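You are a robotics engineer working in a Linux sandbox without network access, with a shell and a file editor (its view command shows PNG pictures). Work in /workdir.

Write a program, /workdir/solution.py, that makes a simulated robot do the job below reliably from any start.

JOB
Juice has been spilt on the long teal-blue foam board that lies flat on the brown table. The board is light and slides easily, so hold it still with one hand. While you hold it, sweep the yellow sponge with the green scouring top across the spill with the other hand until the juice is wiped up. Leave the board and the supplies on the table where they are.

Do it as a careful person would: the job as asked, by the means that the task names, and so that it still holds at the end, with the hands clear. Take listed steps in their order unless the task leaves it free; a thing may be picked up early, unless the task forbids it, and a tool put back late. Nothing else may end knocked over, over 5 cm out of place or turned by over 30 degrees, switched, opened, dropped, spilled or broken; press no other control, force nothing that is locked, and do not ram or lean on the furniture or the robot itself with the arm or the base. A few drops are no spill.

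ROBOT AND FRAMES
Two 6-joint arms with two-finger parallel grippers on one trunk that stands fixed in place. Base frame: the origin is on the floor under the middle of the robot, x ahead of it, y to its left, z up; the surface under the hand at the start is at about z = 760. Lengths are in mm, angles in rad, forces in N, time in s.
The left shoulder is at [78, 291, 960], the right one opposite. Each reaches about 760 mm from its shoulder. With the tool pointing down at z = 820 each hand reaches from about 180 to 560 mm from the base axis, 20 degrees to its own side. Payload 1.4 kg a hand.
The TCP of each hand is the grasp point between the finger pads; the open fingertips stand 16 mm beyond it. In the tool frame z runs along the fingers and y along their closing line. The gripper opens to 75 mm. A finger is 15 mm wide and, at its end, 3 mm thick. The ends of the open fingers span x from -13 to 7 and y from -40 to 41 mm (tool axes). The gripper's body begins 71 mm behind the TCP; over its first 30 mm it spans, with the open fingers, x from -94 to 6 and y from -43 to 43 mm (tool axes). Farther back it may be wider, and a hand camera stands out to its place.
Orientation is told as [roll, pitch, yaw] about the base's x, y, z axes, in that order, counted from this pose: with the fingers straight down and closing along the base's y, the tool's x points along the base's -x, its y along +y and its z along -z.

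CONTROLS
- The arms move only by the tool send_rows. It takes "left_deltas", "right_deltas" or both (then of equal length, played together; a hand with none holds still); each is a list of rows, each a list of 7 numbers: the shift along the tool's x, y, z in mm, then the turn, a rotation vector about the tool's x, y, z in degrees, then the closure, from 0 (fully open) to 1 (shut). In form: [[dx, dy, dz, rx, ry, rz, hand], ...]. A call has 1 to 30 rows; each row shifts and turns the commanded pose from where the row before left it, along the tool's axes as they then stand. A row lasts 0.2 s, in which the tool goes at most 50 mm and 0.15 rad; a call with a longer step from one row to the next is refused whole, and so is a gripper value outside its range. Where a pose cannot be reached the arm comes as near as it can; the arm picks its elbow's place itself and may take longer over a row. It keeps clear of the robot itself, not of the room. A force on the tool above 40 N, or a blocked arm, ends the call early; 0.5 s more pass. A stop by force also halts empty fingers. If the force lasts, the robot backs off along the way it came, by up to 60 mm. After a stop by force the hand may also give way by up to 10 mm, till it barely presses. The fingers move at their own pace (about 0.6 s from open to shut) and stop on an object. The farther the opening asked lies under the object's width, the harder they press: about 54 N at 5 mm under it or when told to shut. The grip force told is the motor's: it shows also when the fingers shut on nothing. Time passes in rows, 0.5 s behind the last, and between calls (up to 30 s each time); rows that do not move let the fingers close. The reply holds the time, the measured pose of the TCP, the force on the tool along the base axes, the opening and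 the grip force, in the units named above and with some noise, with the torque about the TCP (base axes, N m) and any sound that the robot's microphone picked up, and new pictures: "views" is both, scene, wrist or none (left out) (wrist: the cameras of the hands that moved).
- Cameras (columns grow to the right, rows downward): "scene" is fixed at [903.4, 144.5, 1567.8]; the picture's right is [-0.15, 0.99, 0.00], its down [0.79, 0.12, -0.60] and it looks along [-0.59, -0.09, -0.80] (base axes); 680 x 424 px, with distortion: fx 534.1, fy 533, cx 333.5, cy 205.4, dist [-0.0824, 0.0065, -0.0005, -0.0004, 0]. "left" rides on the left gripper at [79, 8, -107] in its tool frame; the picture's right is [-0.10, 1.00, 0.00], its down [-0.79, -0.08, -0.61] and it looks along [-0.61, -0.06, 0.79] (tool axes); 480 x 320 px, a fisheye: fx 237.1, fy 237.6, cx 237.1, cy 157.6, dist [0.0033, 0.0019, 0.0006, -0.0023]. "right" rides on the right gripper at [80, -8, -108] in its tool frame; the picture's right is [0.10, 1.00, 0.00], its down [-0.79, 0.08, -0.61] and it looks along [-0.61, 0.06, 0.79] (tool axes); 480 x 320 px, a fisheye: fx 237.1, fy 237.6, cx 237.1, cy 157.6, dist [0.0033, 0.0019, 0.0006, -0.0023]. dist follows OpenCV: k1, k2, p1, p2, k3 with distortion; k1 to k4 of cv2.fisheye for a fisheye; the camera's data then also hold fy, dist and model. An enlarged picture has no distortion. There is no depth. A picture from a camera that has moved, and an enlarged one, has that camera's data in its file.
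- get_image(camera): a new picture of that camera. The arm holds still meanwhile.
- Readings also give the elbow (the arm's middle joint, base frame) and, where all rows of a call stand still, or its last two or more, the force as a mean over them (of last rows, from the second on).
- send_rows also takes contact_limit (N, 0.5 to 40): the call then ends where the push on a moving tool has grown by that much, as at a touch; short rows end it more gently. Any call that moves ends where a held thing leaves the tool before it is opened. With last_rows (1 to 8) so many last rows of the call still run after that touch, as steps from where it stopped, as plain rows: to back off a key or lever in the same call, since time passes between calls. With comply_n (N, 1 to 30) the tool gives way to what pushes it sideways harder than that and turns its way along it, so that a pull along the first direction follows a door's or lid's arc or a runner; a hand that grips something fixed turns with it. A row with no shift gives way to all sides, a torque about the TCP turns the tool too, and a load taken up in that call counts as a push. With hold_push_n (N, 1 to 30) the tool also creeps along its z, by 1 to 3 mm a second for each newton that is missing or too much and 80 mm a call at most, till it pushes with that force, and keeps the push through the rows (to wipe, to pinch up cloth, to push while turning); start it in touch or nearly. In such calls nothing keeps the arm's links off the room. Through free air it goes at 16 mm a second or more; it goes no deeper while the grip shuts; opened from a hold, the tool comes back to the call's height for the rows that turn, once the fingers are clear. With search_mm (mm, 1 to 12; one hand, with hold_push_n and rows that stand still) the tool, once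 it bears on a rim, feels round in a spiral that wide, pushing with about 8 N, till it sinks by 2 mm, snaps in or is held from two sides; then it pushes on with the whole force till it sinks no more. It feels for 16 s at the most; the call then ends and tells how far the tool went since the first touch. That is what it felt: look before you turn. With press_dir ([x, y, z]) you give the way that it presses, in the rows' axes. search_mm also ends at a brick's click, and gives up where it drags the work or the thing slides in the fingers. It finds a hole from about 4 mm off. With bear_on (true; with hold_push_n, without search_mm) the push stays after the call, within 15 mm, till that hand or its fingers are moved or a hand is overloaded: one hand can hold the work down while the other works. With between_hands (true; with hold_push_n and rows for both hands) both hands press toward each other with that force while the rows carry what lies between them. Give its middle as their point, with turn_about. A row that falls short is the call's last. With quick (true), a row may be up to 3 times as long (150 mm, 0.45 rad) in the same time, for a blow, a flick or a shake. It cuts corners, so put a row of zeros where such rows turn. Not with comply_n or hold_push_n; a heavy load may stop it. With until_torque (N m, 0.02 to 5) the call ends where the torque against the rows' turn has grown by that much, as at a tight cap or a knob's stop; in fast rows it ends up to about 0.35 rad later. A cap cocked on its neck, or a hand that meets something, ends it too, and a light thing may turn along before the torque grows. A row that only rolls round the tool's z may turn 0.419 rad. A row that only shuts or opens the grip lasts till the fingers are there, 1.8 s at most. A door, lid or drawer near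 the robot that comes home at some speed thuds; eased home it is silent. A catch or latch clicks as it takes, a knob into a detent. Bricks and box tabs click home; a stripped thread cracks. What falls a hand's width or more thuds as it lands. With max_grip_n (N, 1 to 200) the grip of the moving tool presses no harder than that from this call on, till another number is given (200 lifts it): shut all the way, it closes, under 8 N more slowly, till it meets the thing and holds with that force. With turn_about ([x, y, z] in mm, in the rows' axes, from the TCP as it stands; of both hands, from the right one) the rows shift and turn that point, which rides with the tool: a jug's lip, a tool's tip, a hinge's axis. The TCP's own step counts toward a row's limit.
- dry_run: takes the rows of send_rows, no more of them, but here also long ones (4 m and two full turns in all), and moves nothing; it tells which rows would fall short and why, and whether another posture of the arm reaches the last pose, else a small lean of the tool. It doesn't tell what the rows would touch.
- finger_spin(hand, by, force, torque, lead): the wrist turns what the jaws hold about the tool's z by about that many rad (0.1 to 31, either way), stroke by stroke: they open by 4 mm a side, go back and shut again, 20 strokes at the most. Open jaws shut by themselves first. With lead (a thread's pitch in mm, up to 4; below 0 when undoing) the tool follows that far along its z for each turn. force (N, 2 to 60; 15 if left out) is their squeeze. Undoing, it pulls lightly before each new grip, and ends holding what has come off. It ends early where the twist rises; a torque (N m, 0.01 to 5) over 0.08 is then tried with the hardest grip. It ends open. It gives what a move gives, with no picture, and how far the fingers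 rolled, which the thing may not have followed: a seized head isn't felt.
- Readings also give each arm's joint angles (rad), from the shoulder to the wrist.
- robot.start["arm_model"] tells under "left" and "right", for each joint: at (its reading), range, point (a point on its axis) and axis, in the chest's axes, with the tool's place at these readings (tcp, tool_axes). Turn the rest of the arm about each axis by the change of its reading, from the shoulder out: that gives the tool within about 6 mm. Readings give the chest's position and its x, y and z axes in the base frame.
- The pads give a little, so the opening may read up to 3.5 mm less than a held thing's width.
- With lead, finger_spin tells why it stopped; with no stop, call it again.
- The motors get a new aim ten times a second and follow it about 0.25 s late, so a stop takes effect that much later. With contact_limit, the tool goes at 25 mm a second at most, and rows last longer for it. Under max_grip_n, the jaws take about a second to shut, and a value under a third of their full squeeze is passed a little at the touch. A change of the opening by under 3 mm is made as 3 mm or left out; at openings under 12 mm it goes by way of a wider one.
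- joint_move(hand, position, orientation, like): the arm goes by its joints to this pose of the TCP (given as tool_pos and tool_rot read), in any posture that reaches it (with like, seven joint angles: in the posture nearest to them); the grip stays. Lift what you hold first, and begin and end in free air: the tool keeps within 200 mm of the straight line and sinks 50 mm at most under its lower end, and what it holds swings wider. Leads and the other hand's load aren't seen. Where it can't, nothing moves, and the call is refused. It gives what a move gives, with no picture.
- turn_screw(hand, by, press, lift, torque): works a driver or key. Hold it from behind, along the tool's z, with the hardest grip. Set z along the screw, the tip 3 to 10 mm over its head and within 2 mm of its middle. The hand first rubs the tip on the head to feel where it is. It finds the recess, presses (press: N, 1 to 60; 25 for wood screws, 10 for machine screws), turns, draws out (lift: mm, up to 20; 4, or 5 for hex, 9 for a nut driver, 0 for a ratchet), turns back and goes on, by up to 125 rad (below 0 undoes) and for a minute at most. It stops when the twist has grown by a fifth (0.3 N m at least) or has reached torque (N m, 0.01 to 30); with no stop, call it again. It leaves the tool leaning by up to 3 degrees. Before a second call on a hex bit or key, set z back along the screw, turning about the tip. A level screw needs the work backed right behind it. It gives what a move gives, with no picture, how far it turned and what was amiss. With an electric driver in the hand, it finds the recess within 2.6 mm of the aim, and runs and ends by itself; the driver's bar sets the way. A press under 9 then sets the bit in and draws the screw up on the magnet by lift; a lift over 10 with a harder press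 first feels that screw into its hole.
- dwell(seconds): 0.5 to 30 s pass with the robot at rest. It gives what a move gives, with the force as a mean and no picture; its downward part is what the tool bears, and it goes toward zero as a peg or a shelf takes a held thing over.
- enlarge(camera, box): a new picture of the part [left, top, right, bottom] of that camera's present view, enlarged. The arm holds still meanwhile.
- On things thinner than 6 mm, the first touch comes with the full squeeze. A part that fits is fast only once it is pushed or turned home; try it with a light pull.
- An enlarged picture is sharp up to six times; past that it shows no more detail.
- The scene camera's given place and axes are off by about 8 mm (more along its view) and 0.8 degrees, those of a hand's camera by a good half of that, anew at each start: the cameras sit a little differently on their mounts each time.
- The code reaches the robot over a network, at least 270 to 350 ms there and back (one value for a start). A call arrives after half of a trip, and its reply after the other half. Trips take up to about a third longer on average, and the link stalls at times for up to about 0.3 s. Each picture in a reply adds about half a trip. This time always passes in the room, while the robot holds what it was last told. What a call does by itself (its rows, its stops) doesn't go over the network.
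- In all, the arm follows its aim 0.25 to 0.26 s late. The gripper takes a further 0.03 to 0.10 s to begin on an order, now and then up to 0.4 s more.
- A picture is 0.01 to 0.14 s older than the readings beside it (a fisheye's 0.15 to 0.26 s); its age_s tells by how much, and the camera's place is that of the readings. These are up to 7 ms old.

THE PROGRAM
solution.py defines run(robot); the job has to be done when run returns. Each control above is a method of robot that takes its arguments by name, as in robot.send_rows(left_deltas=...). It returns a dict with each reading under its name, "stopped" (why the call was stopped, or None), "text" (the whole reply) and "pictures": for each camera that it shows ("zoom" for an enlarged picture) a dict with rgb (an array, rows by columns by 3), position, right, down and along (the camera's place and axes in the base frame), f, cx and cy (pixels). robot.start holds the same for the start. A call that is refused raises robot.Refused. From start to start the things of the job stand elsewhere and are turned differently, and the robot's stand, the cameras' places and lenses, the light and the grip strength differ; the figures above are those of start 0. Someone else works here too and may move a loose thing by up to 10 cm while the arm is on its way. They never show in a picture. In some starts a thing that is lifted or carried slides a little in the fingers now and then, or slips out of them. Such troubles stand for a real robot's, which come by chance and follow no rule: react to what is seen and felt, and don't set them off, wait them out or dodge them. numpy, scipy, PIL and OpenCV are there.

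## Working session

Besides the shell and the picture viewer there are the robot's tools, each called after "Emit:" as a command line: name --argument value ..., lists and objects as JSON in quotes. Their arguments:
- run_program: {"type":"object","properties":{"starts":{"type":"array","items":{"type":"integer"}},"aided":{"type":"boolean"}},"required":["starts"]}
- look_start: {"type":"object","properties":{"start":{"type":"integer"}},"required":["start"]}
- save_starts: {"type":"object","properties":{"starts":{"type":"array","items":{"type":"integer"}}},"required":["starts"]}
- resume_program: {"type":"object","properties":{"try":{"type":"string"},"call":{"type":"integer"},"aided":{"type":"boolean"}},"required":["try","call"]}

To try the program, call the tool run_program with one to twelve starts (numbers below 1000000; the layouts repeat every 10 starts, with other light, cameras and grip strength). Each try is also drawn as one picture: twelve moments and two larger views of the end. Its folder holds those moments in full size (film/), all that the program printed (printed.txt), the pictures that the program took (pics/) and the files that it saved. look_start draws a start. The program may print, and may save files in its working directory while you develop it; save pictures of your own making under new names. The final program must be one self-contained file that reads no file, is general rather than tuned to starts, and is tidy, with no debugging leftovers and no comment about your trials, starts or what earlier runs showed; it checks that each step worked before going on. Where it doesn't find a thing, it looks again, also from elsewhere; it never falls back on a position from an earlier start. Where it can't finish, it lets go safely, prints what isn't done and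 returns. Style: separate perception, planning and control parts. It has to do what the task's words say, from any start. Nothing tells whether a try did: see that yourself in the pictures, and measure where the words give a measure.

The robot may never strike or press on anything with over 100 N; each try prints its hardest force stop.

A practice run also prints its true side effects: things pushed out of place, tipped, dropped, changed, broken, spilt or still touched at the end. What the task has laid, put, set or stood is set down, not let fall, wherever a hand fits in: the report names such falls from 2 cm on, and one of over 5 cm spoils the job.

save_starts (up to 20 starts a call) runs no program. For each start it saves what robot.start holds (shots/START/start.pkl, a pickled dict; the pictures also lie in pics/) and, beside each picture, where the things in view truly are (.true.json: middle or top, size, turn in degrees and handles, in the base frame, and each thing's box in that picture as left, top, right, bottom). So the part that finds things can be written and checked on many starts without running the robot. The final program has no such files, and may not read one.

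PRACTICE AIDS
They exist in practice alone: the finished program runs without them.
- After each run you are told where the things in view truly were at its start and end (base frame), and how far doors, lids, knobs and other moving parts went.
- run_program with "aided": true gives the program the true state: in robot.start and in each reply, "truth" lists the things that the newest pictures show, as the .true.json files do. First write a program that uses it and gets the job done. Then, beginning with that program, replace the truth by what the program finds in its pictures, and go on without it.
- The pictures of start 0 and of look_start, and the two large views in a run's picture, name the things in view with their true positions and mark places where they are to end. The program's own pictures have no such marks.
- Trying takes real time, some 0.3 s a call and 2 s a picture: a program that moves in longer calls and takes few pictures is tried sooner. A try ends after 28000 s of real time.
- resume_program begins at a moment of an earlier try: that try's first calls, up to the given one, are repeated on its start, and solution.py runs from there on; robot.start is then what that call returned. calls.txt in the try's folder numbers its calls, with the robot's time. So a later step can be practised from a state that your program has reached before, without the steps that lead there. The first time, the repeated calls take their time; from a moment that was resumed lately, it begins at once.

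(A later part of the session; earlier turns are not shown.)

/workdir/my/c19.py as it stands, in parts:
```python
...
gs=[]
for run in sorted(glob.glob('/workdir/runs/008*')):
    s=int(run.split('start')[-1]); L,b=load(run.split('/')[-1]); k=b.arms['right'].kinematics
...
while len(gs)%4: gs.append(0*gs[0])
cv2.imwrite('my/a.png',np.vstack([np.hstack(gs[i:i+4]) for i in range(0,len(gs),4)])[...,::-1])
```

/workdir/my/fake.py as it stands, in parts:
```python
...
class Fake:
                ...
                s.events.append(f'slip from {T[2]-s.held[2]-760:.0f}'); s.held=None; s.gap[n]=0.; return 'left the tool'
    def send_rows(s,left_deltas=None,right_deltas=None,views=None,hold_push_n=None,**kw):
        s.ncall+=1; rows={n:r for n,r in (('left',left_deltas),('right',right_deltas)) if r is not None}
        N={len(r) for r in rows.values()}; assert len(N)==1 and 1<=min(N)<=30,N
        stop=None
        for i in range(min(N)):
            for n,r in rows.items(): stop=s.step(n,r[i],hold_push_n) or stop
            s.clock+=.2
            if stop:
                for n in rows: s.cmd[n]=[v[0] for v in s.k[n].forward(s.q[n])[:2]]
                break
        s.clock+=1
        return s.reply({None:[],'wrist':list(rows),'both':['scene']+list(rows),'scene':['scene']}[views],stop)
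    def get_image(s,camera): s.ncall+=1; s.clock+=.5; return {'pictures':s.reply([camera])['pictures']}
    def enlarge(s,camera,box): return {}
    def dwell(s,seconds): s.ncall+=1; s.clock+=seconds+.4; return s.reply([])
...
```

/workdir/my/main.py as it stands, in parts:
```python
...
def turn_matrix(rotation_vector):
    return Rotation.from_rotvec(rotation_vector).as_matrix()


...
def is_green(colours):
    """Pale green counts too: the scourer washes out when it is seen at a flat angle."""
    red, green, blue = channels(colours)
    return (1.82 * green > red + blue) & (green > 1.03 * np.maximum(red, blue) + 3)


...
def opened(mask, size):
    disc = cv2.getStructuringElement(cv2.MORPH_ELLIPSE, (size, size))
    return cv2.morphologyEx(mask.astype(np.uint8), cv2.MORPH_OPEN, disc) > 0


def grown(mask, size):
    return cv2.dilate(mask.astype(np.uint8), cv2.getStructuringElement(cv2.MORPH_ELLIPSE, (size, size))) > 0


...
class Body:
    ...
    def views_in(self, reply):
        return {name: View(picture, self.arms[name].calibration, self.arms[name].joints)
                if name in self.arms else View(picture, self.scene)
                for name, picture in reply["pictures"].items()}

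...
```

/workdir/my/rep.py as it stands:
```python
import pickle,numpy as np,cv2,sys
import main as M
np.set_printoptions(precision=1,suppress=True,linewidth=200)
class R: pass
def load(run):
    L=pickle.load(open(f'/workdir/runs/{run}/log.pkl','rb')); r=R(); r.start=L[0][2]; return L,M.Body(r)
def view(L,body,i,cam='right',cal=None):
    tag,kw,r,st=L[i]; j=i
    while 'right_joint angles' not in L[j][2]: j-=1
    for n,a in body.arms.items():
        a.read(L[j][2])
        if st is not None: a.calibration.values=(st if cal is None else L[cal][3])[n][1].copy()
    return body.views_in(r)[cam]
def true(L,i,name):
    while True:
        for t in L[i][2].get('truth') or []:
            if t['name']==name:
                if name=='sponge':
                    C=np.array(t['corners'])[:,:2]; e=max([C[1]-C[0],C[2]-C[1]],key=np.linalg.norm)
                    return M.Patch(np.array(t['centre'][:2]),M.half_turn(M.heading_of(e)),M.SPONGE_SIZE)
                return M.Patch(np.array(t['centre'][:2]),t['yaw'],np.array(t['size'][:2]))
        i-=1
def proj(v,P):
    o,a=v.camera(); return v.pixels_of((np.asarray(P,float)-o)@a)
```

```bash
cd /workdir; head -n 60 runs/009_start24/trace.txt | cut -c1-250 | grep -v fingertip; echo; head -n 56 runs/009_start34/trace.txt | cut -c1-250 | grep -v fingertip | tail -n 38
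```

```text
      find_board (0.3s) -> Patch(centre=([374.2, 154.3]), heading=np.float64(89.74411918934773), size=([600.4, 219.7]))
      find_sponge (0.0s) -> (Sponge(centre=([627.3, -28.2]), heading=np.float64(7.3035226352915), size=([93., 63.]), top=np.float64(795.4447098343184)), np.True_)
      find_sponge (0.0s) -> (Sponge(centre=([630.7, -26.5]), heading=np.float64(7.180129514860994), size=([93., 63.]), top=np.float64(795.24159360278)), np.True_)
      find_sponge (0.0s) -> (None, False)
      find_spill (0.0s) -> Patch(centre=([424.6,  54.9]), heading=np.float64(89.74411918934773), size=([70., 54.]))
  1    3.5 survey                       l n12 goal[375.  335.2 871.    0.    0.    0. ] meas[375.3 335.4 870.6   0.3   0.1  -0.3] F[-2.   0.1  0. ] gap 75.0 gf 0.0 hold None 
  1    3.5 survey                       r n12 goal[332.8 -34.4 905.   44.2   0.    0. ] meas[333.4 -31.8 905.1  44.3   0.2  -0.1] F[-3.8 -3.1 -1.4] gap 75.0 gf 0.1 hold None 
      find_board (0.4s) -> Patch(centre=([371.7, 156.2]), heading=np.float64(89.72946082036881), size=([599.9, 220.4]))
      find_spill (0.0s) -> Patch(centre=([422.4,  59. ]), heading=np.float64(89.72946082036881), size=([70., 54.]))
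  2    7.2 hold_board                   l n 9 goal[372.6 339.2 777.    0.    0.    0. ] meas[371.1 339.5 782.1   0.1  -0.4   0.1] F[ 1.5 -0.5  6.2] gap 75.0 gf 0.0 hold None 
  3    9.7 hold_board                   l n 8 goal[372.6 339.2 777.    0.    0.    0. ] meas[370.9 340.2 781.4   0.1  -0.5   0.1] F[-1.4 -1.1 17. ] gap 75.0 gf 0.1 hold 15 
      find_spill (0.0s) -> Patch(centre=([421.4,  59. ]), heading=np.float64(89.72946082036881), size=([70., 56.]))
  5   13.7 take_sponge/look_for_sponge  r n12 goal[ 453.6  -45.2 1015.     5.6   25.     0. ] meas[ 454.3  -47.7 1013.7    5.5   24.6    0.1] F[-4.1 -3.6 -3.2] gap 75.0 gf 0.1 hold 15 
      find_sponge (0.0s) -> (Sponge(centre=([631.5, -28.2]), heading=np.float64(6.5473855422158636), size=([93., 63.]), top=np.float64(797.4364684148611)), np.True_)
      plan_trip (0.5s) -> Plan(take=Grip(flip=0.0, tilt=42, roll=9, behind=22.5), wipe_heading=np.float64(42.09791583355955), leave=Grip(flip=0.0, tilt=42, roll=9, behind=22.5))
  6   17.1 take_sponge                  r n 8 goal[550.7 -48.  857.9   6.5  42.    9. ] meas[551.6 -49.6 859.4   6.3  42.    8.7] F[-0.2  1.6  3.5] gap 75.0 gf 0.1 hold 15 
  7   18.5 take_sponge/line_up          r n 3 goal[550.7 -48.  857.9   6.5  42.    9. ] meas[552.2 -48.9 859.9   6.4  42.2   8.9] F[0.  0.1 2.5] gap 75.0 gf 0.0 hold 15 
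      find_sponge (0.1s) -> (Sponge(centre=([620. , -27.9]), heading=np.float64(6.074144288924899), size=([93., 63.]), top=np.float64(796.9522368835286)), np.True_)
  8   20.8 take_sponge/line_up          r n 6 goal[567.5 -38.9 825.4   6.1  42.    9. ] meas[565.1 -39.2 823.6   6.5  42.1   8.9] F[-4.6 -2.4  0.2] gap 75.0 gf 0.1 hold 15 
      find_sponge (0.0s) -> (Sponge(centre=([618.7, -24.5]), heading=np.float64(6.07125686711268), size=([93., 63.]), top=np.float64(796.2426358734928)), np.True_)
  9   22.5 take_sponge/line_up          r n 3 goal[566.1 -35.5 824.7   6.1  42.    9. ] meas[566.  -33.2 825.5   6.2  41.9   9.1] F[-5.  -3.2  1.3] gap 75.0 gf 0.1 hold 15 
      find_sponge (0.1s) -> (Sponge(centre=([617.8, -24.3]), heading=np.float64(6.307933162699015), size=([93., 63.]), top=np.float64(796.2965959750836)), np.True_)
 10   24.6 take_sponge/line_up          r n 5 goal[579.5 -31.3 808.8   6.3  42.    9. ] meas[580.  -31.9 809.7   5.9  42.    9.2] F[-5.  -2.   0.4] gap 75.0 gf 0.1 hold 15 
      find_sponge (0.1s) -> (Sponge(centre=([619.5, -26.7]), heading=np.float64(5.91452159921721), size=([93., 63.]), top=np.float64(795.7401903270124)), np.True_)
 11   26.8 take_sponge/line_up          r n 5 goal[597.1 -29.1 790.3   5.9  42.    9. ] meas[596.8 -29.  789.8   5.8  42.2   9. ] F[-6.4 -3.5  0.4] gap 75.0 gf 0.1 hold 15 
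      find_sponge (0.1s) -> (Sponge(centre=([617.9, -26.4]), heading=np.float64(5.4360791937649395), size=([93., 63.]), top=np.float64(795.5663281627707)), np.True_)
 12   32.5 take_sponge                  r n 4 goal[596.8 -29.  789.8   5.8  42.2   9. ] meas[599.9 -29.4 793.9   5.9  42.8   8.9] F[-0.6 -0.9  2. ] gap 27.9 gf 8.8 hold 15 
 13   36.6 wipe/carry                   r n16 goal[410.9 -47.8 812.4  42.1  42.    0. ] meas[413.5 -45.6 818.5  42.5  42.9  -0.2] F[ 4.5  1.7 -1. ] gap 7.4 gf 9.2 hold 15 
 14   39.8 recover                      r n10 goal[392.8 -64.5 848.6  42.5  42.9  -0.2] meas[393.9 -66.2 848.1  42.6  42.6  -0.4] F[ 5.1  3.5 -1.7] gap 75.0 gf 0.0 hold 15 
 15   43.6 take_sponge/look_for_sponge  r n14 goal[ 332.6  -68.5 1015.    15.7   12.     0. ] meas[ 333.2  -68.8 1014.6   16.1   11.6   -0.3] F[-3.1 -3.8 -2.9] gap 75.0 gf 0.0 hold 15 
      find_sponge (0.1s) -> (Sponge(centre=([428.5, -26.6]), heading=np.float64(36.36590296803875), size=([93., 63.]), top=np.float64(806.2406134038989)), np.True_)
      plan_trip (1.0s) -> Plan(take=Grip(flip=0.0, tilt=42, roll=0, behind=22.5), wipe_heading=np.float64(42.09791583355955), leave=Grip(flip=0.0, tilt=42, roll=5, behind=22.5))
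 16   47.9 take_sponge                  r n10 goal[366.9 -72.  860.8  36.4  42.    0. ] meas[366.9 -73.1 858.7  36.2  41.9  -0. ] F[2.4 2.4 1.3] gap 75.0 gf 0.0 hold 15 
 17   49.3 take_sponge/line_up          r n 3 goal[366.9 -72.  860.8  36.4  42.    0. ] meas[366.9 -73.1 858.7  36.2  41.9  -0. ] F[0.1 0.8 1.4] gap 75.0 gf 0.1 hold 15 
      find_sponge (0.2s) -> (Sponge(centre=([408.7, -39.9]), heading=np.float64(32.689089375273966), size=([93., 63.]), top=np.float64(802.408643333582)), np.False_)
 18   51.9 recover                      r n 7 goal[366.9 -73.1 858.7  36.2  41.9  -0. ] meas[367.4 -72.  859.4  36.3  42.1  -0.1] F[-0.1  0.5 -0.4] gap 75.0 gf 0.0 hold 15 
 19   55.2 take_sponge/look_for_sponge  r n12 goal[ 328.2  -64.1 1015.    16.7   12.     0. ] meas[ 329.7  -64.7 1015.    16.8   11.9   -0. ] F[-3.8 -4.2 -3.2] gap 75.0 gf 0.1 hold 15 
      find_sponge (0.1s) -> (Sponge(centre=([427.9, -25.9]), heading=np.float64(36.37122687229167), size=([93., 63.]), top=np.float64(806.4127217554138)), np.True_)
      plan_trip (0.6s) -> Plan(take=Grip(flip=0.0, tilt=42, roll=0, behind=22.5), wipe_heading=np.float64(42.09791583355955), leave=Grip(flip=0.0, tilt=42, roll=5, behind=22.5))
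 20   59.1 take_sponge                  r n10 goal[366.3 -71.3 861.   36.4  42.    0. ] meas[364.6 -71.7 861.2  35.8  42.1   0.3] F[0.6 1.8 2. ] gap 75.0 gf 0.0 hold 15 
 21   60.6 take_sponge/line_up          r n 3 goal[366.3 -71.3 861.   36.4  42.    0. ] meas[363.7 -72.4 860.3  35.8  41.9   0.3] F[-0.1  0.1  2.6] gap 75.0 gf 0.1 hold 15 
      find_sponge (0.2s) -> (Sponge(centre=([408.4, -39.8]), heading=np.float64(32.55983257075822), size=([93., 63.]), top=np.float64(802.7169196580817)), np.True_)
 22   63.0 take_sponge/line_up          r n 6 goal[368.2 -65.5 825.3  32.6  42.    0. ] meas[367.3 -64.2 824.4  33.3  41.7  -0.1] F[1.9 0.7 0.3] gap 75.0 gf 0.1 hold 15 
      find_sponge (0.2s) -> (Sponge(centre=([400.1, -45.7]), heading=np.float64(41.439064871178914), size=([93., 63.]), top=np.float64(800.5036885820572)), np.False_)
 23   66.0 recover                      r n 9 goal[349.1 -76.1 848.7  33.3  41.7  -0.1] meas[350.2 -72.7 850.4  34.   42.2  -0.3] F[ 3.   1.7 -1.6] gap 75.0 gf 0.2 hold 15 
 24   69.3 take_sponge/look_for_sponge  r n12 goal[ 304.5 -191.8 1015.    56.8   25.     0. ] meas[ 305.2 -191.6 1016.6   57.1   25.4   -0.8] F[ 0.   0.6 -2.4] gap 75.0 gf 0.1 hold 15 
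      find_sponge (0.1s) -> (Sponge(centre=([425.5, -41.3]), heading=np.float64(36.15127147467837), size=([93., 63.]), top=np.float64(802.0483241092832)), np.True_)
      plan_trip (1.0s) -> Plan(take=Grip(flip=0.0, tilt=42, roll=0, behind=22.5), wipe_heading=np.float64(42.09791583355955), leave=Grip(flip=0.0, tilt=42, roll=9, behind=22.5))
 25   73.5 take_sponge                  r n 9 goal[363.7 -86.5 856.6  36.2  42.    0. ] meas[361.2 -84.8 854.   36.3  40.9   0.2] F[-1.7 -1.7  1.7] gap 75.0 gf 0.0 hold 15 
 26   75.0 take_sponge/line_up          r n 3 goal[363.7 -86.5 856.6  36.2  42.    0. ] meas[361.  -84.6 854.   36.4  40.9   0.3] F[-0.1 -0.8  2. ] gap 75.0 gf 0.0 hold 15 
      find_sponge (0.1s) -> (Sponge(centre=([425.9, -25.8]), heading=np.float64(36.527072743825784), size=([93., 63.]), top=np.float64(800.8335363235374)), np.False_)
 27   77.5 recover                      r n 7 goal[361.  -84.6 854.   36.4  40.9   0.3] meas[360.  -82.9 854.2  36.5  40.9   0.5] F[-0.9 -1.2 -0.1] gap 75.0 gf 0.1 hold 15 
 28   80.2 take_sponge/look_for_sponge  r n 9 goal[ 345.4  -50.2 1015.    16.8   12.     0. ] meas[ 345.7  -47.8 1013.3   16.9   11.5    0.5] F[-5.8 -6.9 -5.4] gap 75.0 gf 0.1 hold 15 
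      find_sponge (0.1s) -> (Sponge(centre=([428.6, -24.4]), heading=np.float64(36.469024890642046), size=([93., 63.]), top=np.float64(806.944978706081)), np.True_)
      plan_trip (0.7s) -> Plan(take=Grip(flip=0.0, tilt=42, roll=0, behind=22.5), wipe_heading=np.float64(42.09791583355955), leave=Grip(flip=0.0, tilt=42, roll=9, behind=22.5))
 29   84.3 take_sponge                  r n10 goal[367.1 -69.9 861.5  36.5  42.    0. ] meas[367.9 -71.8 862.1  36.4  41.6  -0.3] F[-2.8 -1.9  1.4] gap 75.0 gf 0.0 hold 15 

      plan_trip (0.7s) -> Plan(take=Grip(flip=0.0, tilt=42, roll=9, behind=22.5), wipe_heading=np.float64(42.10341126341814), leave=Grip(flip=0.0, tilt=42, roll=9, behind=22.5))
  6   17.5 take_sponge                  r n 7 goal[547.3 -43.2 859.1   6.6  42.    9. ] meas[547.6 -46.5 862.    6.3  42.    9. ] F[-5.  -1.6  2.3] gap 74.9 gf 0.0 hold 15 
  7   19.0 take_sponge/line_up          r n 3 goal[547.3 -43.2 859.1   6.6  42.    9. ] meas[547.4 -47.  861.7   6.2  41.9   8.9] F[-1.4  0.1  1.4] gap 74.9 gf 0.1 hold 15 
      find_sponge (0.0s) -> (Sponge(centre=([616.6, -22.8]), heading=np.float64(6.231506035952663), size=([93., 63.]), top=np.float64(795.8255139680168)), np.True_)
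  8   21.6 take_sponge/line_up          r n 7 goal[564.1 -34.  824.3   6.2  42.    9. ] meas[563.6 -30.5 821.9   6.6  41.6   9.1] F[-4.9 -2.7  1.6] gap 74.9 gf 0.1 hold 15 
      find_sponge (0.1s) -> (Sponge(centre=([614.3, -20.3]), heading=np.float64(5.808835681566194), size=([93., 63.]), top=np.float64(794.6424085631962)), np.True_)
  9   23.5 take_sponge/line_up          r n 4 goal[576.  -27.1 807.1   5.8  42.    9. ] meas[578.3 -27.1 808.5   5.8  42.5   9.2] F[-4.  -2.4  0.1] gap 74.9 gf 0.0 hold 15 
      find_sponge (0.1s) -> (Sponge(centre=([615.4, -20.8]), heading=np.float64(6.2731100642000115), size=([93., 63.]), top=np.float64(793.3296957194551)), np.True_)
 10   25.7 take_sponge/line_up          r n 5 goal[593.1 -23.2 787.9   6.3  42.    9. ] meas[591.5 -25.2 789.    5.9  42.2   9.2] F[-5.1 -2.1  1.9] gap 74.9 gf 0.1 hold 15 
      find_sponge (0.1s) -> (Sponge(centre=([614.6, -20.9]), heading=np.float64(5.8150671900162365), size=([93., 63.]), top=np.float64(792.8284978717827)), np.True_)
 11   31.5 take_sponge                  r n 4 goal[591.5 -25.2 789.    5.9  42.2   9.2] meas[596.6 -21.5 795.9   6.3  43.4   9.4] F[3.2 1.5 1.7] gap 27.5 gf 8.8 hold 15 
 12   35.9 wipe/carry                   r n15 goal[414.  -48.  817.1  42.1  42.    0. ] meas[417.9 -47.1 820.3  42.1  42.6  -0.5] F[3.3 1.6 1.5] gap 6.4 gf 10.7 hold 15 
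 13   39.1 recover                      r n10 goal[398.2 -64.5 848.9  42.1  42.6  -0.5] meas[400.3 -64.4 848.1  42.3  42.7  -0.6] F[ 3.   2.9 -2.1] gap 74.9 gf 0.0 hold 15 
 14   42.9 take_sponge/look_for_sponge  r n14 goal[ 336.8  -69.2 1015.    15.3   12.     0. ] meas[ 338.2  -69.5 1014.7   15.6   11.8   -0.1] F[-3.3 -3.  -2.6] gap 74.9 gf 0.1 hold 15 
      find_sponge (0.1s) -> (Sponge(centre=([424.7, -21.5]), heading=np.float64(36.47842766580504), size=([93., 63.]), top=np.float64(805.1817574582842)), np.True_)
      plan_trip (1.0s) -> Plan(take=Grip(flip=0.0, tilt=42, roll=0, behind=22.5), wipe_heading=np.float64(42.10341126341814), leave=Grip(flip=0.0, tilt=42, roll=5, behind=22.5))
 15   47.7 take_sponge                  r n12 goal[363.2 -67.  859.8  36.5  42.    0. ] meas[362.5 -67.4 857.3  36.2  41.8  -0.1] F[-0.9  0.7  3.8] gap 74.9 gf 0.1 hold 15 
 16   49.2 take_sponge/line_up          r n 3 goal[363.2 -67.  859.8  36.5  42.    0. ] meas[362.5 -67.4 857.3  36.2  41.8  -0.1] F[-1.2  0.3  2.4] gap 74.9 gf 0.2 hold 15 
      find_sponge (0.1s) -> (Sponge(centre=([422.6, -24.2]), heading=np.float64(36.42443644830058), size=([93., 63.]), top=np.float64(801.0492551955045)), np.False_)
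 17   51.8 recover                      r n 7 goal[362.5 -67.4 857.3  36.2  41.8  -0.1] meas[362.4 -66.9 857.4  36.2  41.9   0. ] F[ 1.3 -0.7  0.1] gap 74.9 gf 0.1 hold 15 
 18   54.7 take_sponge/look_for_sponge  r n 9 goal[ 342.3  -49.2 1015.    17.3   12.     0. ] meas[ 341.5  -48.2 1013.3   17.3   11.9   -0.1] F[-3.  -3.7 -2.2] gap 74.9 gf 0.1 hold 15 
      find_sponge (0.0s) -> (Sponge(centre=([424. , -19.9]), heading=np.float64(36.42573523600993), size=([93., 63.]), top=np.float64(806.7782373640746)), np.True_)
      plan_trip (0.7s) -> Plan(take=Grip(flip=0.0, tilt=42, roll=0, behind=10.5), wipe_heading=np.float64(42.10341126341814), leave=Grip(flip=0.0, tilt=42, roll=9, behind=10.5))
 19   58.8 take_sponge                  r n10 goal[372.1 -58.3 861.4  36.4  42.    0. ] meas[373.  -58.5 864.7  36.2  42.1   0. ] F[-0.5  0.6  2.7] gap 74.9 gf 0.0 hold 15 
 20   60.2 take_sponge/line_up          r n 3 goal[372.1 -58.3 861.4  36.4  42.    0. ] meas[373.2 -58.8 864.7  36.1  42.1  -0.1] F[-0.1  0.7  2.5] gap 74.9 gf 0.0 hold 15 
      find_sponge (0.1s) -> (Sponge(centre=([423.8, -22.7]), heading=np.float64(35.6847108082401), size=([93., 63.]), top=np.float64(800.744370319789)), np.False_)
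 21   62.8 recover                      r n 7 goal[373.2 -58.8 864.7  36.1  42.1  -0.1] meas[372.4 -59.4 864.1  36.1  41.8  -0.1] F[-0.9 -1.6 -0.6] gap 74.9 gf 0.2 hold 15 
 22   66.2 take_sponge/look_for_sponge  r n12 goal[ 343.6  -47.7 1015.    17.3   12.     0. ] meas[ 344.   -47.9 1014.6   17.4   12.    -0.1] F[-2.2 -2.5 -2.3] gap 74.9 gf 0.1 hold 15 
      find_sponge (0.1s) -> (Sponge(centre=([424.2, -19.5]), heading=np.float64(36.525261436937726), size=([93., 63.]), top=np.float64(806.60518744158)), np.True_)
      plan_trip (0.6s) -> Plan(take=Grip(flip=0.0, tilt=42, roll=0, behind=22.5), wipe_heading=np.float64(42.10341126341814), leave=Grip(flip=0.0, tilt=42, roll=5, behind=22.5))
 23   70.5 take_sponge                  r n10 goal[362.7 -65.1 861.2  36.5  42.    0. ] meas[362.4 -65.8 862.2  36.2  41.8   0.1] F[0.2 2.3 2.6] gap 74.9 gf 0.1 hold 15 
 24   72.0 take_sponge/line_up          r n 3 goal[362.7 -65.1 861.2  36.5  42.    0. ] meas[362.3 -66.8 861.6  36.2  41.7   0.1] F[-0.1  0.6  1.6] gap 74.9 gf 0.0 hold 15 
      find_sponge (0.1s) -> (Sponge(centre=([406.3, -35. ]), heading=np.float64(33.413320248043675), size=([93., 63.]), top=np.float64(800.1677111030314)), np.False_)
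 25   74.7 recover                      r n 7 goal[362.3 -66.8 861.6  36.2  41.7   0.1] meas[361.8 -67.1 862.1  36.2  41.5   0. ] F[ 0.1  1.1 -1.3] gap 74.9 gf 0.1 hold 15 
 26   78.1 take_sponge/look_for_sponge  r n12 goal[ 326.1  -60.2 1015.    17.4   12.     0. ] meas[ 327.5  -60.2 1016.5   17.6   12.1    0.1] F[-2.7 -3.2 -2.3] gap 74.9 gf 0.1 hold 15 
      find_sponge (0.1s) -> (Sponge(centre=([424.1, -20.5]), heading=np.float64(36.10226729539767), size=([93., 63.]), top=np.float64(806.4273686659895)), np.True_)
      plan_trip (1.0s) -> Plan(take=Grip(flip=0.0, tilt=42, roll=0, behind=22.5), wipe_heading=np.float64(42.10341126341814), leave=Grip(flip=0.0, tilt=42, roll=5, behind=22.5))
 27   82.5 take_sponge                  r n10 goal[362.2 -65.6 861.   36.1  42.    0. ] meas[361.2 -66.6 860.6  35.7  41.7  -0.1] F[0.7 1.  2.5] gap 74.9 gf 0.0 hold 15 
```

View /workdir/runs/009_start24/film.png

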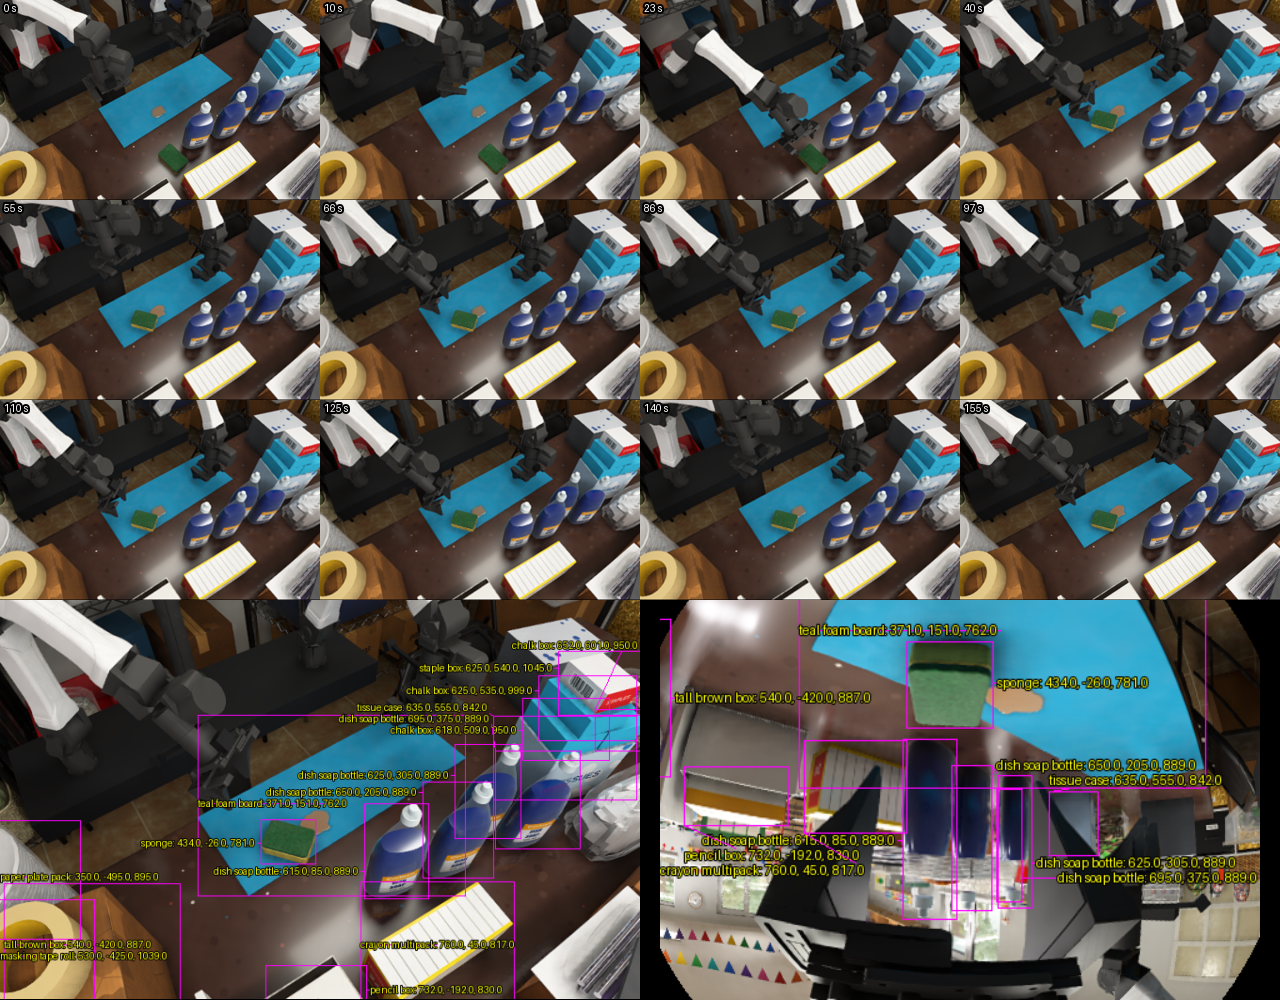

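```bash
cd /workdir; export OMP_NUM_THREADS=1
cat > my/c22.py <<'E'
from rep import *
import glob,sys
for run in sorted(glob.glob('/workdir/runs/008*')+glob.glob('/workdir/runs/009*')):
    L,b=load(run.split('/')[-1]); o=[]
    for i,(tag,kw,r,st) in enumerate(L):
        if 'right_deltas' in kw and kw['right_deltas'][-1][-1]==1: o.append(f"{r['right_finger_gap']:.0f}/{r['right_grip_force']:.0f}")
    pl=[l for l in open(run+'/trace.txt') if 'plan_trip' in l][0]
    print(run[14:],pl[pl.index('tilt'):pl.index('), wipe')],*o)
L,b=load('009_start24')
for i in (12,13): print(L[i][2]['text'])
ims=[]
for run,idx in (('009_start24',(11,15,17,22)),('009_start34',(10,14,16,24))):
    L,b=load(run)
    for i in idx:
        v=view(L,b,i); im=(255*(L[i][2]['pictures']['right']['rgb']/255)**.6).astype(np.uint8).copy()
        g=M.opened(M.is_green(v.colours),3); e=(M.grown(g,3)&~g); im[e]=(255,0,0); ims.append(im)
        if i in(17,22,16): print(run,i,[tuple(v.colours[r,240].round().astype(int).tolist()) for r in range(30,150,6)])
cv2.imwrite('my/a.png',np.vstack([np.hstack(ims[:4]),np.hstack(ims[4:])])[...,::-1])
E
python3 my/c22.py
```

```text
008_start0 tilt=42, roll=9, behind=22.5 32/9 28/8 29/9 29/12 29/10 28/8 29/9
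008_start10 tilt=42, roll=5, behind=22.5
008_start11 tilt=42, roll=-5, behind=10.5 36/8 33/9 34/9 34/10 34/10 33/9 34/10
008_start12 tilt=34, roll=0, behind=8.5 39/9 38/9 36/10 36/10 36/10 36/9 36/10
008_start13 tilt=30, roll=0, behind=7.5 31/9 29/8 29/9 30/10 29/10 29/9 29/10
008_start14 tilt=38, roll=9, behind=9.5 33/8 31/8 31/9 32/10 31/9 31/8 31/9
008_start15 tilt=30, roll=0, behind=7.5 29/8 27/9 28/10 28/10 28/10 27/9 28/10
008_start16 tilt=34, roll=0, behind=8.5 27/8 22/9 23/9 23/10 23/9 21/9 21/9 21/10
008_start17 tilt=24, roll=0, behind=6.0 34/9 32/8 32/9 32/10 32/10 32/8 32/9
008_start18 tilt=30, roll=0, behind=7.5 32/10 32/8 30/9 30/10 30/9 28/8 29/10
008_start19 tilt=42, roll=5, behind=22.5 33/9 31/8 31/10 31/11 31/10 31/9 31/9
008_start7 tilt=24, roll=-5, behind=18.0 36/9 34/8 34/10 34/11 34/9 34/9 34/9
009_start10 tilt=42, roll=9, behind=22.5 32/9 29/9 29/11 30/13 29/10 29/9 29/10
009_start20 tilt=42, roll=5, behind=22.5 29/8 26/9 27/9 27/12 27/10 26/9 27/9
009_start21 tilt=42, roll=-5, behind=10.5 30/8 29/8 29/9 29/11 29/9 27/8 27/10
009_start22 tilt=34, roll=0, behind=8.5 31/8 28/8 28/9 28/10 28/9 28/8 28/9
009_start23 tilt=34, roll=0, behind=8.5 35/8 32/9 32/9 32/10 32/10 32/8 32/9
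009_start24 tilt=42, roll=9, behind=22.5 28/9 7/9
009_start25 tilt=30, roll=0, behind=7.5 28/9 24/9 25/11 25/10 25/10 24/9 25/9
009_start26 tilt=38, roll=0, behind=9.5 35/8 32/9 32/10 32/11 32/9 32/8 32/8 32/9
009_start27 tilt=24, roll=0, behind=6.0 36/9 34/9 34/10 34/9 34/9 34/9 34/9
009_start28 tilt=30, roll=0, behind=7.5 31/9 29/9 29/10 29/10 29/10 29/8 29/10
009_start29 tilt=42, roll=9, behind=22.5 30/8 27/8 27/10 27/11 27/10 27/9 27/10
009_start34 tilt=42, roll=9, behind=22.5 28/9 6/11
clock: 32.5
left_tool_pos: [366.4, 336.9, 778.9]
left_tool_rot: [-0.014, 0.026, -0.014]
left_ft_force: [-1.3, -0.6, 16.0]
left_mean force: [-1.27, -0.33, 16.46]
left_still pressing with: 15
left_wrist_torque: [-0.08, -0.06, 0.01]
left_finger_gap: 75.0
left_grip_force: 0.1
left_joint angles: [-0.108, 0.585, 0.0, 1.925, 0.66, 1.56, -0.122]
left_elbow: [225.0, 318.1, 1180.1]
right_tool_pos: [604.1, -24.6, 804.3]
right_tool_rot: [0.223, -0.759, -0.068]
right_ft_force: [-0.6, -0.9, 2.0]
right_mean force: [-0.26, 0.23, 1.59]
right_wrist_torque: [-0.04, 0.11, 0.04]
right_finger_gap: 27.9
right_grip_force: 8.8
right_joint angles: [0.485, 0.984, 0.0, 1.237, 0.15, 1.737, 0.398]
right_elbow: [272.0, -188.0, 1106.1]
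right joints allow a turn about the tool's z of: [1.571, -2.443]
chest position: [-0.4, -0.3, 959.9]
chest axes: [[1.0, 0.0, 0.0003], [0.0, 1.0, 0.0002], [-0.0003, -0.0002, 1.0]]
clock: 36.6
left_tool_pos: [366.4, 336.9, 779.0]
left_tool_rot: [-0.014, 0.026, -0.014]
left_ft_force: [-0.8, 0.0, 16.7]
left_still pressing with: 15
left_wrist_torque: [-0.08, -0.03, 0.03]
left_finger_gap: 75.0
left_grip_force: 0.0
left_joint angles: [-0.108, 0.585, 0.0, 1.925, 0.66, 1.56, -0.122]
left_elbow: [225.0, 318.1, 1180.1]
right_tool_pos: [418.9, -42.0, 825.8]
right_tool_rot: [-0.014, -0.768, 0.73]
right_ft_force: [4.5, 1.7, -1.0]
right_wrist_torque: [-0.04, 0.04, 0.04]
right_finger_gap: 7.4
right_grip_force: 9.2
right_joint angles: [0.606, 0.403, 0.0, 2.164, -0.192, 1.499, -0.089]
right_elbow: [162.0, -230.1, 1202.9]
right joints allow a turn about the tool's z of: [2.094, -1.92]
chest position: [-0.3, -0.3, 959.9]
chest axes: [[1.0, 0.0, 0.0002], [0.0, 1.0, 0.0002], [-0.0002, -0.0002, 1.0]]
009_start24 17 [(53, 142, 168), (52, 136, 162), (39, 114, 138), (28, 83, 102), (22, 54, 65), (35, 45, 22), (44, 57, 28), (50, 64, 32), (50, 56, 28), (6, 26, 16), (79, 115, 80), (98, 132, 96), (97, 130, 96), (100, 128, 98), (107, 141, 106), (109, 141, 106), (122, 144, 118), (164, 157, 153), (40, 26, 25), (38, 25, 24)]
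009_start24 22 [(42, 120, 145), (41, 120, 145), (41, 122, 147), (41, 123, 149), (43, 128, 155), (46, 133, 161), (53, 136, 163), (50, 130, 157), (35, 103, 126), (18, 53, 66), (16, 30, 26), (37, 48, 23), (42, 55, 27), (47, 61, 30), (42, 57, 29), (10, 21, 12), (3, 22, 12), (118, 149, 115), (121, 151, 118), (127, 152, 123)]
009_start34 16 [(53, 147, 176), (55, 144, 172), (43, 122, 146), (31, 91, 110), (22, 53, 60), (57, 72, 35), (64, 79, 39), (65, 80, 40), (62, 68, 34), (8, 30, 19), (85, 121, 85), (103, 142, 102), (103, 138, 101), (107, 136, 103), (110, 145, 107), (114, 148, 111), (121, 150, 117), (203, 205, 202), (50, 37, 37), (46, 31, 30)]
```

View /workdir/my/a.png

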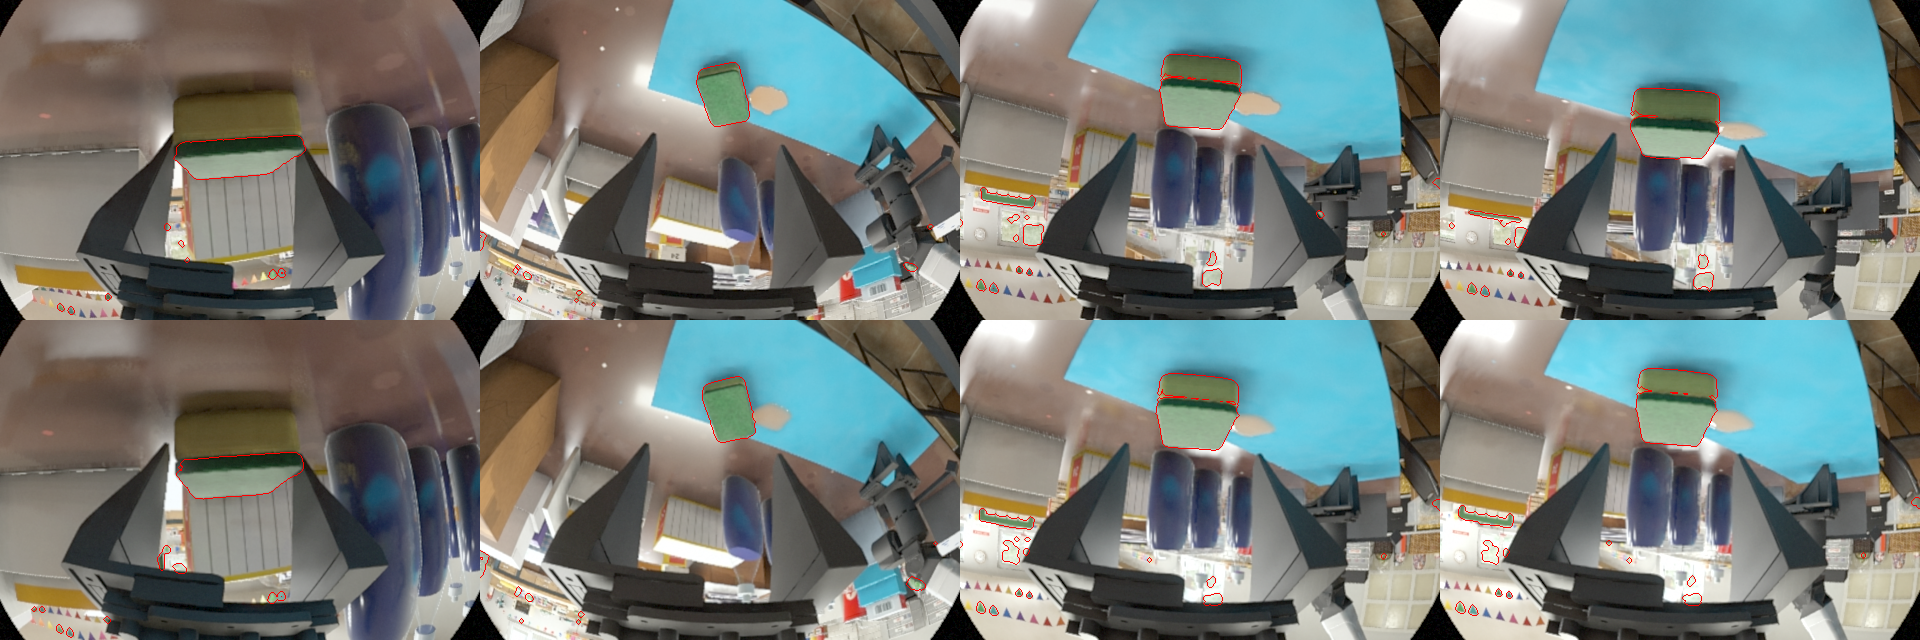

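```bash
cd /workdir; head -n 16 runs/009_start24/calls.txt | cut -c1-150
cat > solution.py <<'E'
def run(robot):
    r = robot.get_image(camera="right")
    robot.enlarge(camera="right", box=[140, 60, 340, 200])
    robot.enlarge(camera="scene", box=[180, 170, 380, 310])
    r = robot.dwell(seconds=1.0)
    print(r["right_finger_gap"], r["right_grip_force"])
    robot.get_image(camera="left")
    r = robot.get_image(camera="right")
    print([t for t in r["truth"] if t["name"] == "sponge"])
E
export OMP_NUM_THREADS=1; cat > my/c23.py <<'E'
from rep import *
L,b=load('009_start24'); k=b.arms['right']
rows=np.array(L[13][1]['right_deltas']); t,a=L[12][3]['right'][2]
for r in rows:
    t=t+a@r[:3]; a=a@M.turn_matrix(np.radians(r[3:6])); h,ro,p=M.Rotation.from_matrix(a@M.FINGERS_DOWN).as_euler('ZXY',degrees=True); print(np.r_[t,h,-p,ro])
E
python3 my/c23.py
```

```text
1 3.5 s send_rows
2 7.2 s send_rows
3 9.7 s send_rows
4 10.0 s get_image
5 13.7 s send_rows
6 17.1 s send_rows
7 18.5 s send_rows
8 20.8 s send_rows
9 22.5 s send_rows
10 24.6 s send_rows
11 26.8 s send_rows
12 32.5 s send_rows
13 36.6 s send_rows
14 39.8 s send_rows
15 43.6 s send_rows
16 47.9 s send_rows
[604.3 -25.3 804.4   4.9  44.2   9.2]
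[607.3 -23.8 824.1   5.   45.1   9.6]
[607.  -23.9 833.3   5.   45.1   9.6]
[598.9 -46.  827.5   5.   44.6   9.4]
[578.7 -48.9 827.1   4.9  44.7   9.4]
[553.9 -49.1 826.7   4.9  44.7   9.4]
[529.3 -47.8 826.    8.5  44.6   8.6]
[518.2 -47.1 825.7  13.   44.5   7.4]
[507.1 -46.3 825.4  17.4  44.4   6.1]
[499.9 -45.7 825.3  21.4  44.2   5. ]
[492.8 -45.  825.1  25.4  44.1   3.8]
[485.7 -44.3 824.9  29.4  44.    2.7]
[474.6 -43.6 824.6  33.9  43.9   1.5]
[463.5 -42.8 824.3  38.4  43.7   0.2]
[439.4 -42.4 823.8  41.4  43.6  -0.6]
[414.9 -43.2 823.4  40.7  43.6  -0.5]
```

Emit:
resume_program --try "009_start24" --call 13 --aided true

```text
start 24: the program ran to its end; ended at 41 s after 6 calls; force stops 0; side effects: teal foam board is still touched; sponge is still touched; picture: runs/010_start24/film.png
truly, at the start (base frame, mm): teal foam board middle [370.0, 150.0, 762.0], turned 90.0 degrees; sponge middle [624.0, -29.0, 776.0]; dish soap bottle middle [625.0, 305.0, 889.0], turned 62.0 degrees; dish soap bottle middle [615.0, 85.0, 889.0], turned 68.0 degrees; dish soap bottle middle [650.0, 205.0, 889.0], turned 70.0 degrees; tall brown box middle [540.0, -420.0, 887.0], turned 80.0 degrees; paper plate pack middle [350.0, -495.0, 895.0], turned 90.0 degrees; masking tape roll middle [530.0, -425.0, 1039.0], turned 90.0 degrees; chalk box middle [618.0, 509.0, 950.0], turned 70.0 degrees; dish soap bottle middle [695.0, 375.0, 889.0], turned 65.0 degrees; chalk box middle [625.0, 535.0, 999.0], turned 74.0 degrees; staple box middle [625.0, 540.0, 1045.0], turned 74.0 degrees; pencil box middle [732.0, -192.0, 830.0], turned 87.0 degrees
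truly, at the end (base frame, mm): teal foam board middle [370.0, 150.0, 762.0], turned 90.0 degrees; sponge middle [429.0, -23.0, 791.0]; dish soap bottle middle [615.0, 85.0, 889.0], turned 68.0 degrees; dish soap bottle middle [625.0, 305.0, 889.0], turned 62.0 degrees; dish soap bottle middle [650.0, 205.0, 889.0], turned 70.0 degrees; dish soap bottle middle [695.0, 375.0, 889.0], turned 65.0 degrees; pencil box middle [732.0, -192.0, 830.0], turned 87.0 degrees; chalk box middle [618.0, 509.0, 950.0], turned 70.0 degrees; tissue case middle [635.0, 555.0, 842.0], turned 70.0 degrees; crayon multipack middle [760.0, 45.0, 817.0], turned 84.0 degrees; chalk box middle [625.0, 535.0, 999.0], turned 74.0 degrees; tall brown box middle [540.0, -420.0, 887.0], turned 80.0 degrees; staple box middle [625.0, 540.0, 1045.0], turned 74.0 degrees; chalk box middle [652.0, 601.0, 950.0], turned 70.0 degrees; masking tape roll middle [530.0, -425.0, 1039.0], turned 90.0 degrees
7.4 9.3
[{'name': 'sponge', 'centre': [429.0, -23.0, 791.0], 'corners': [[376.0, -29.0, 789.0], [420.0, -77.0, 789.0], [484.0, -19.0, 795.0], [441.0, 31.0, 794.0]], 'top_z': 820.0}]
```

```bash
cd /workdir; ls runs/010_start24/pics; python3 - <<'E'
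import glob,cv2,numpy as np
fs=sorted(glob.glob('/workdir/runs/010_start24/pics/*.png')); print(fs)
ims=[cv2.resize((255*(cv2.imread(f)/255)**.7).astype(np.uint8),(720,480)) for f in fs[-5:-1]]
cv2.imwrite('/workdir/my/a.png',np.vstack([np.hstack(ims[:2]),np.hstack(ims[2:4])]))
E
```

```text
020_right.json
020_right.png
021_zoom.json
021_zoom.png
023_zoom.json
023_zoom.png
025_left.json
025_left.png
026_right.json
026_right.png
['/workdir/runs/010_start24/pics/020_right.png', '/workdir/runs/010_start24/pics/021_zoom.png', '/workdir/runs/010_start24/pics/023_zoom.png', '/workdir/runs/010_start24/pics/025_left.png', '/workdir/runs/010_start24/pics/026_right.png']
```

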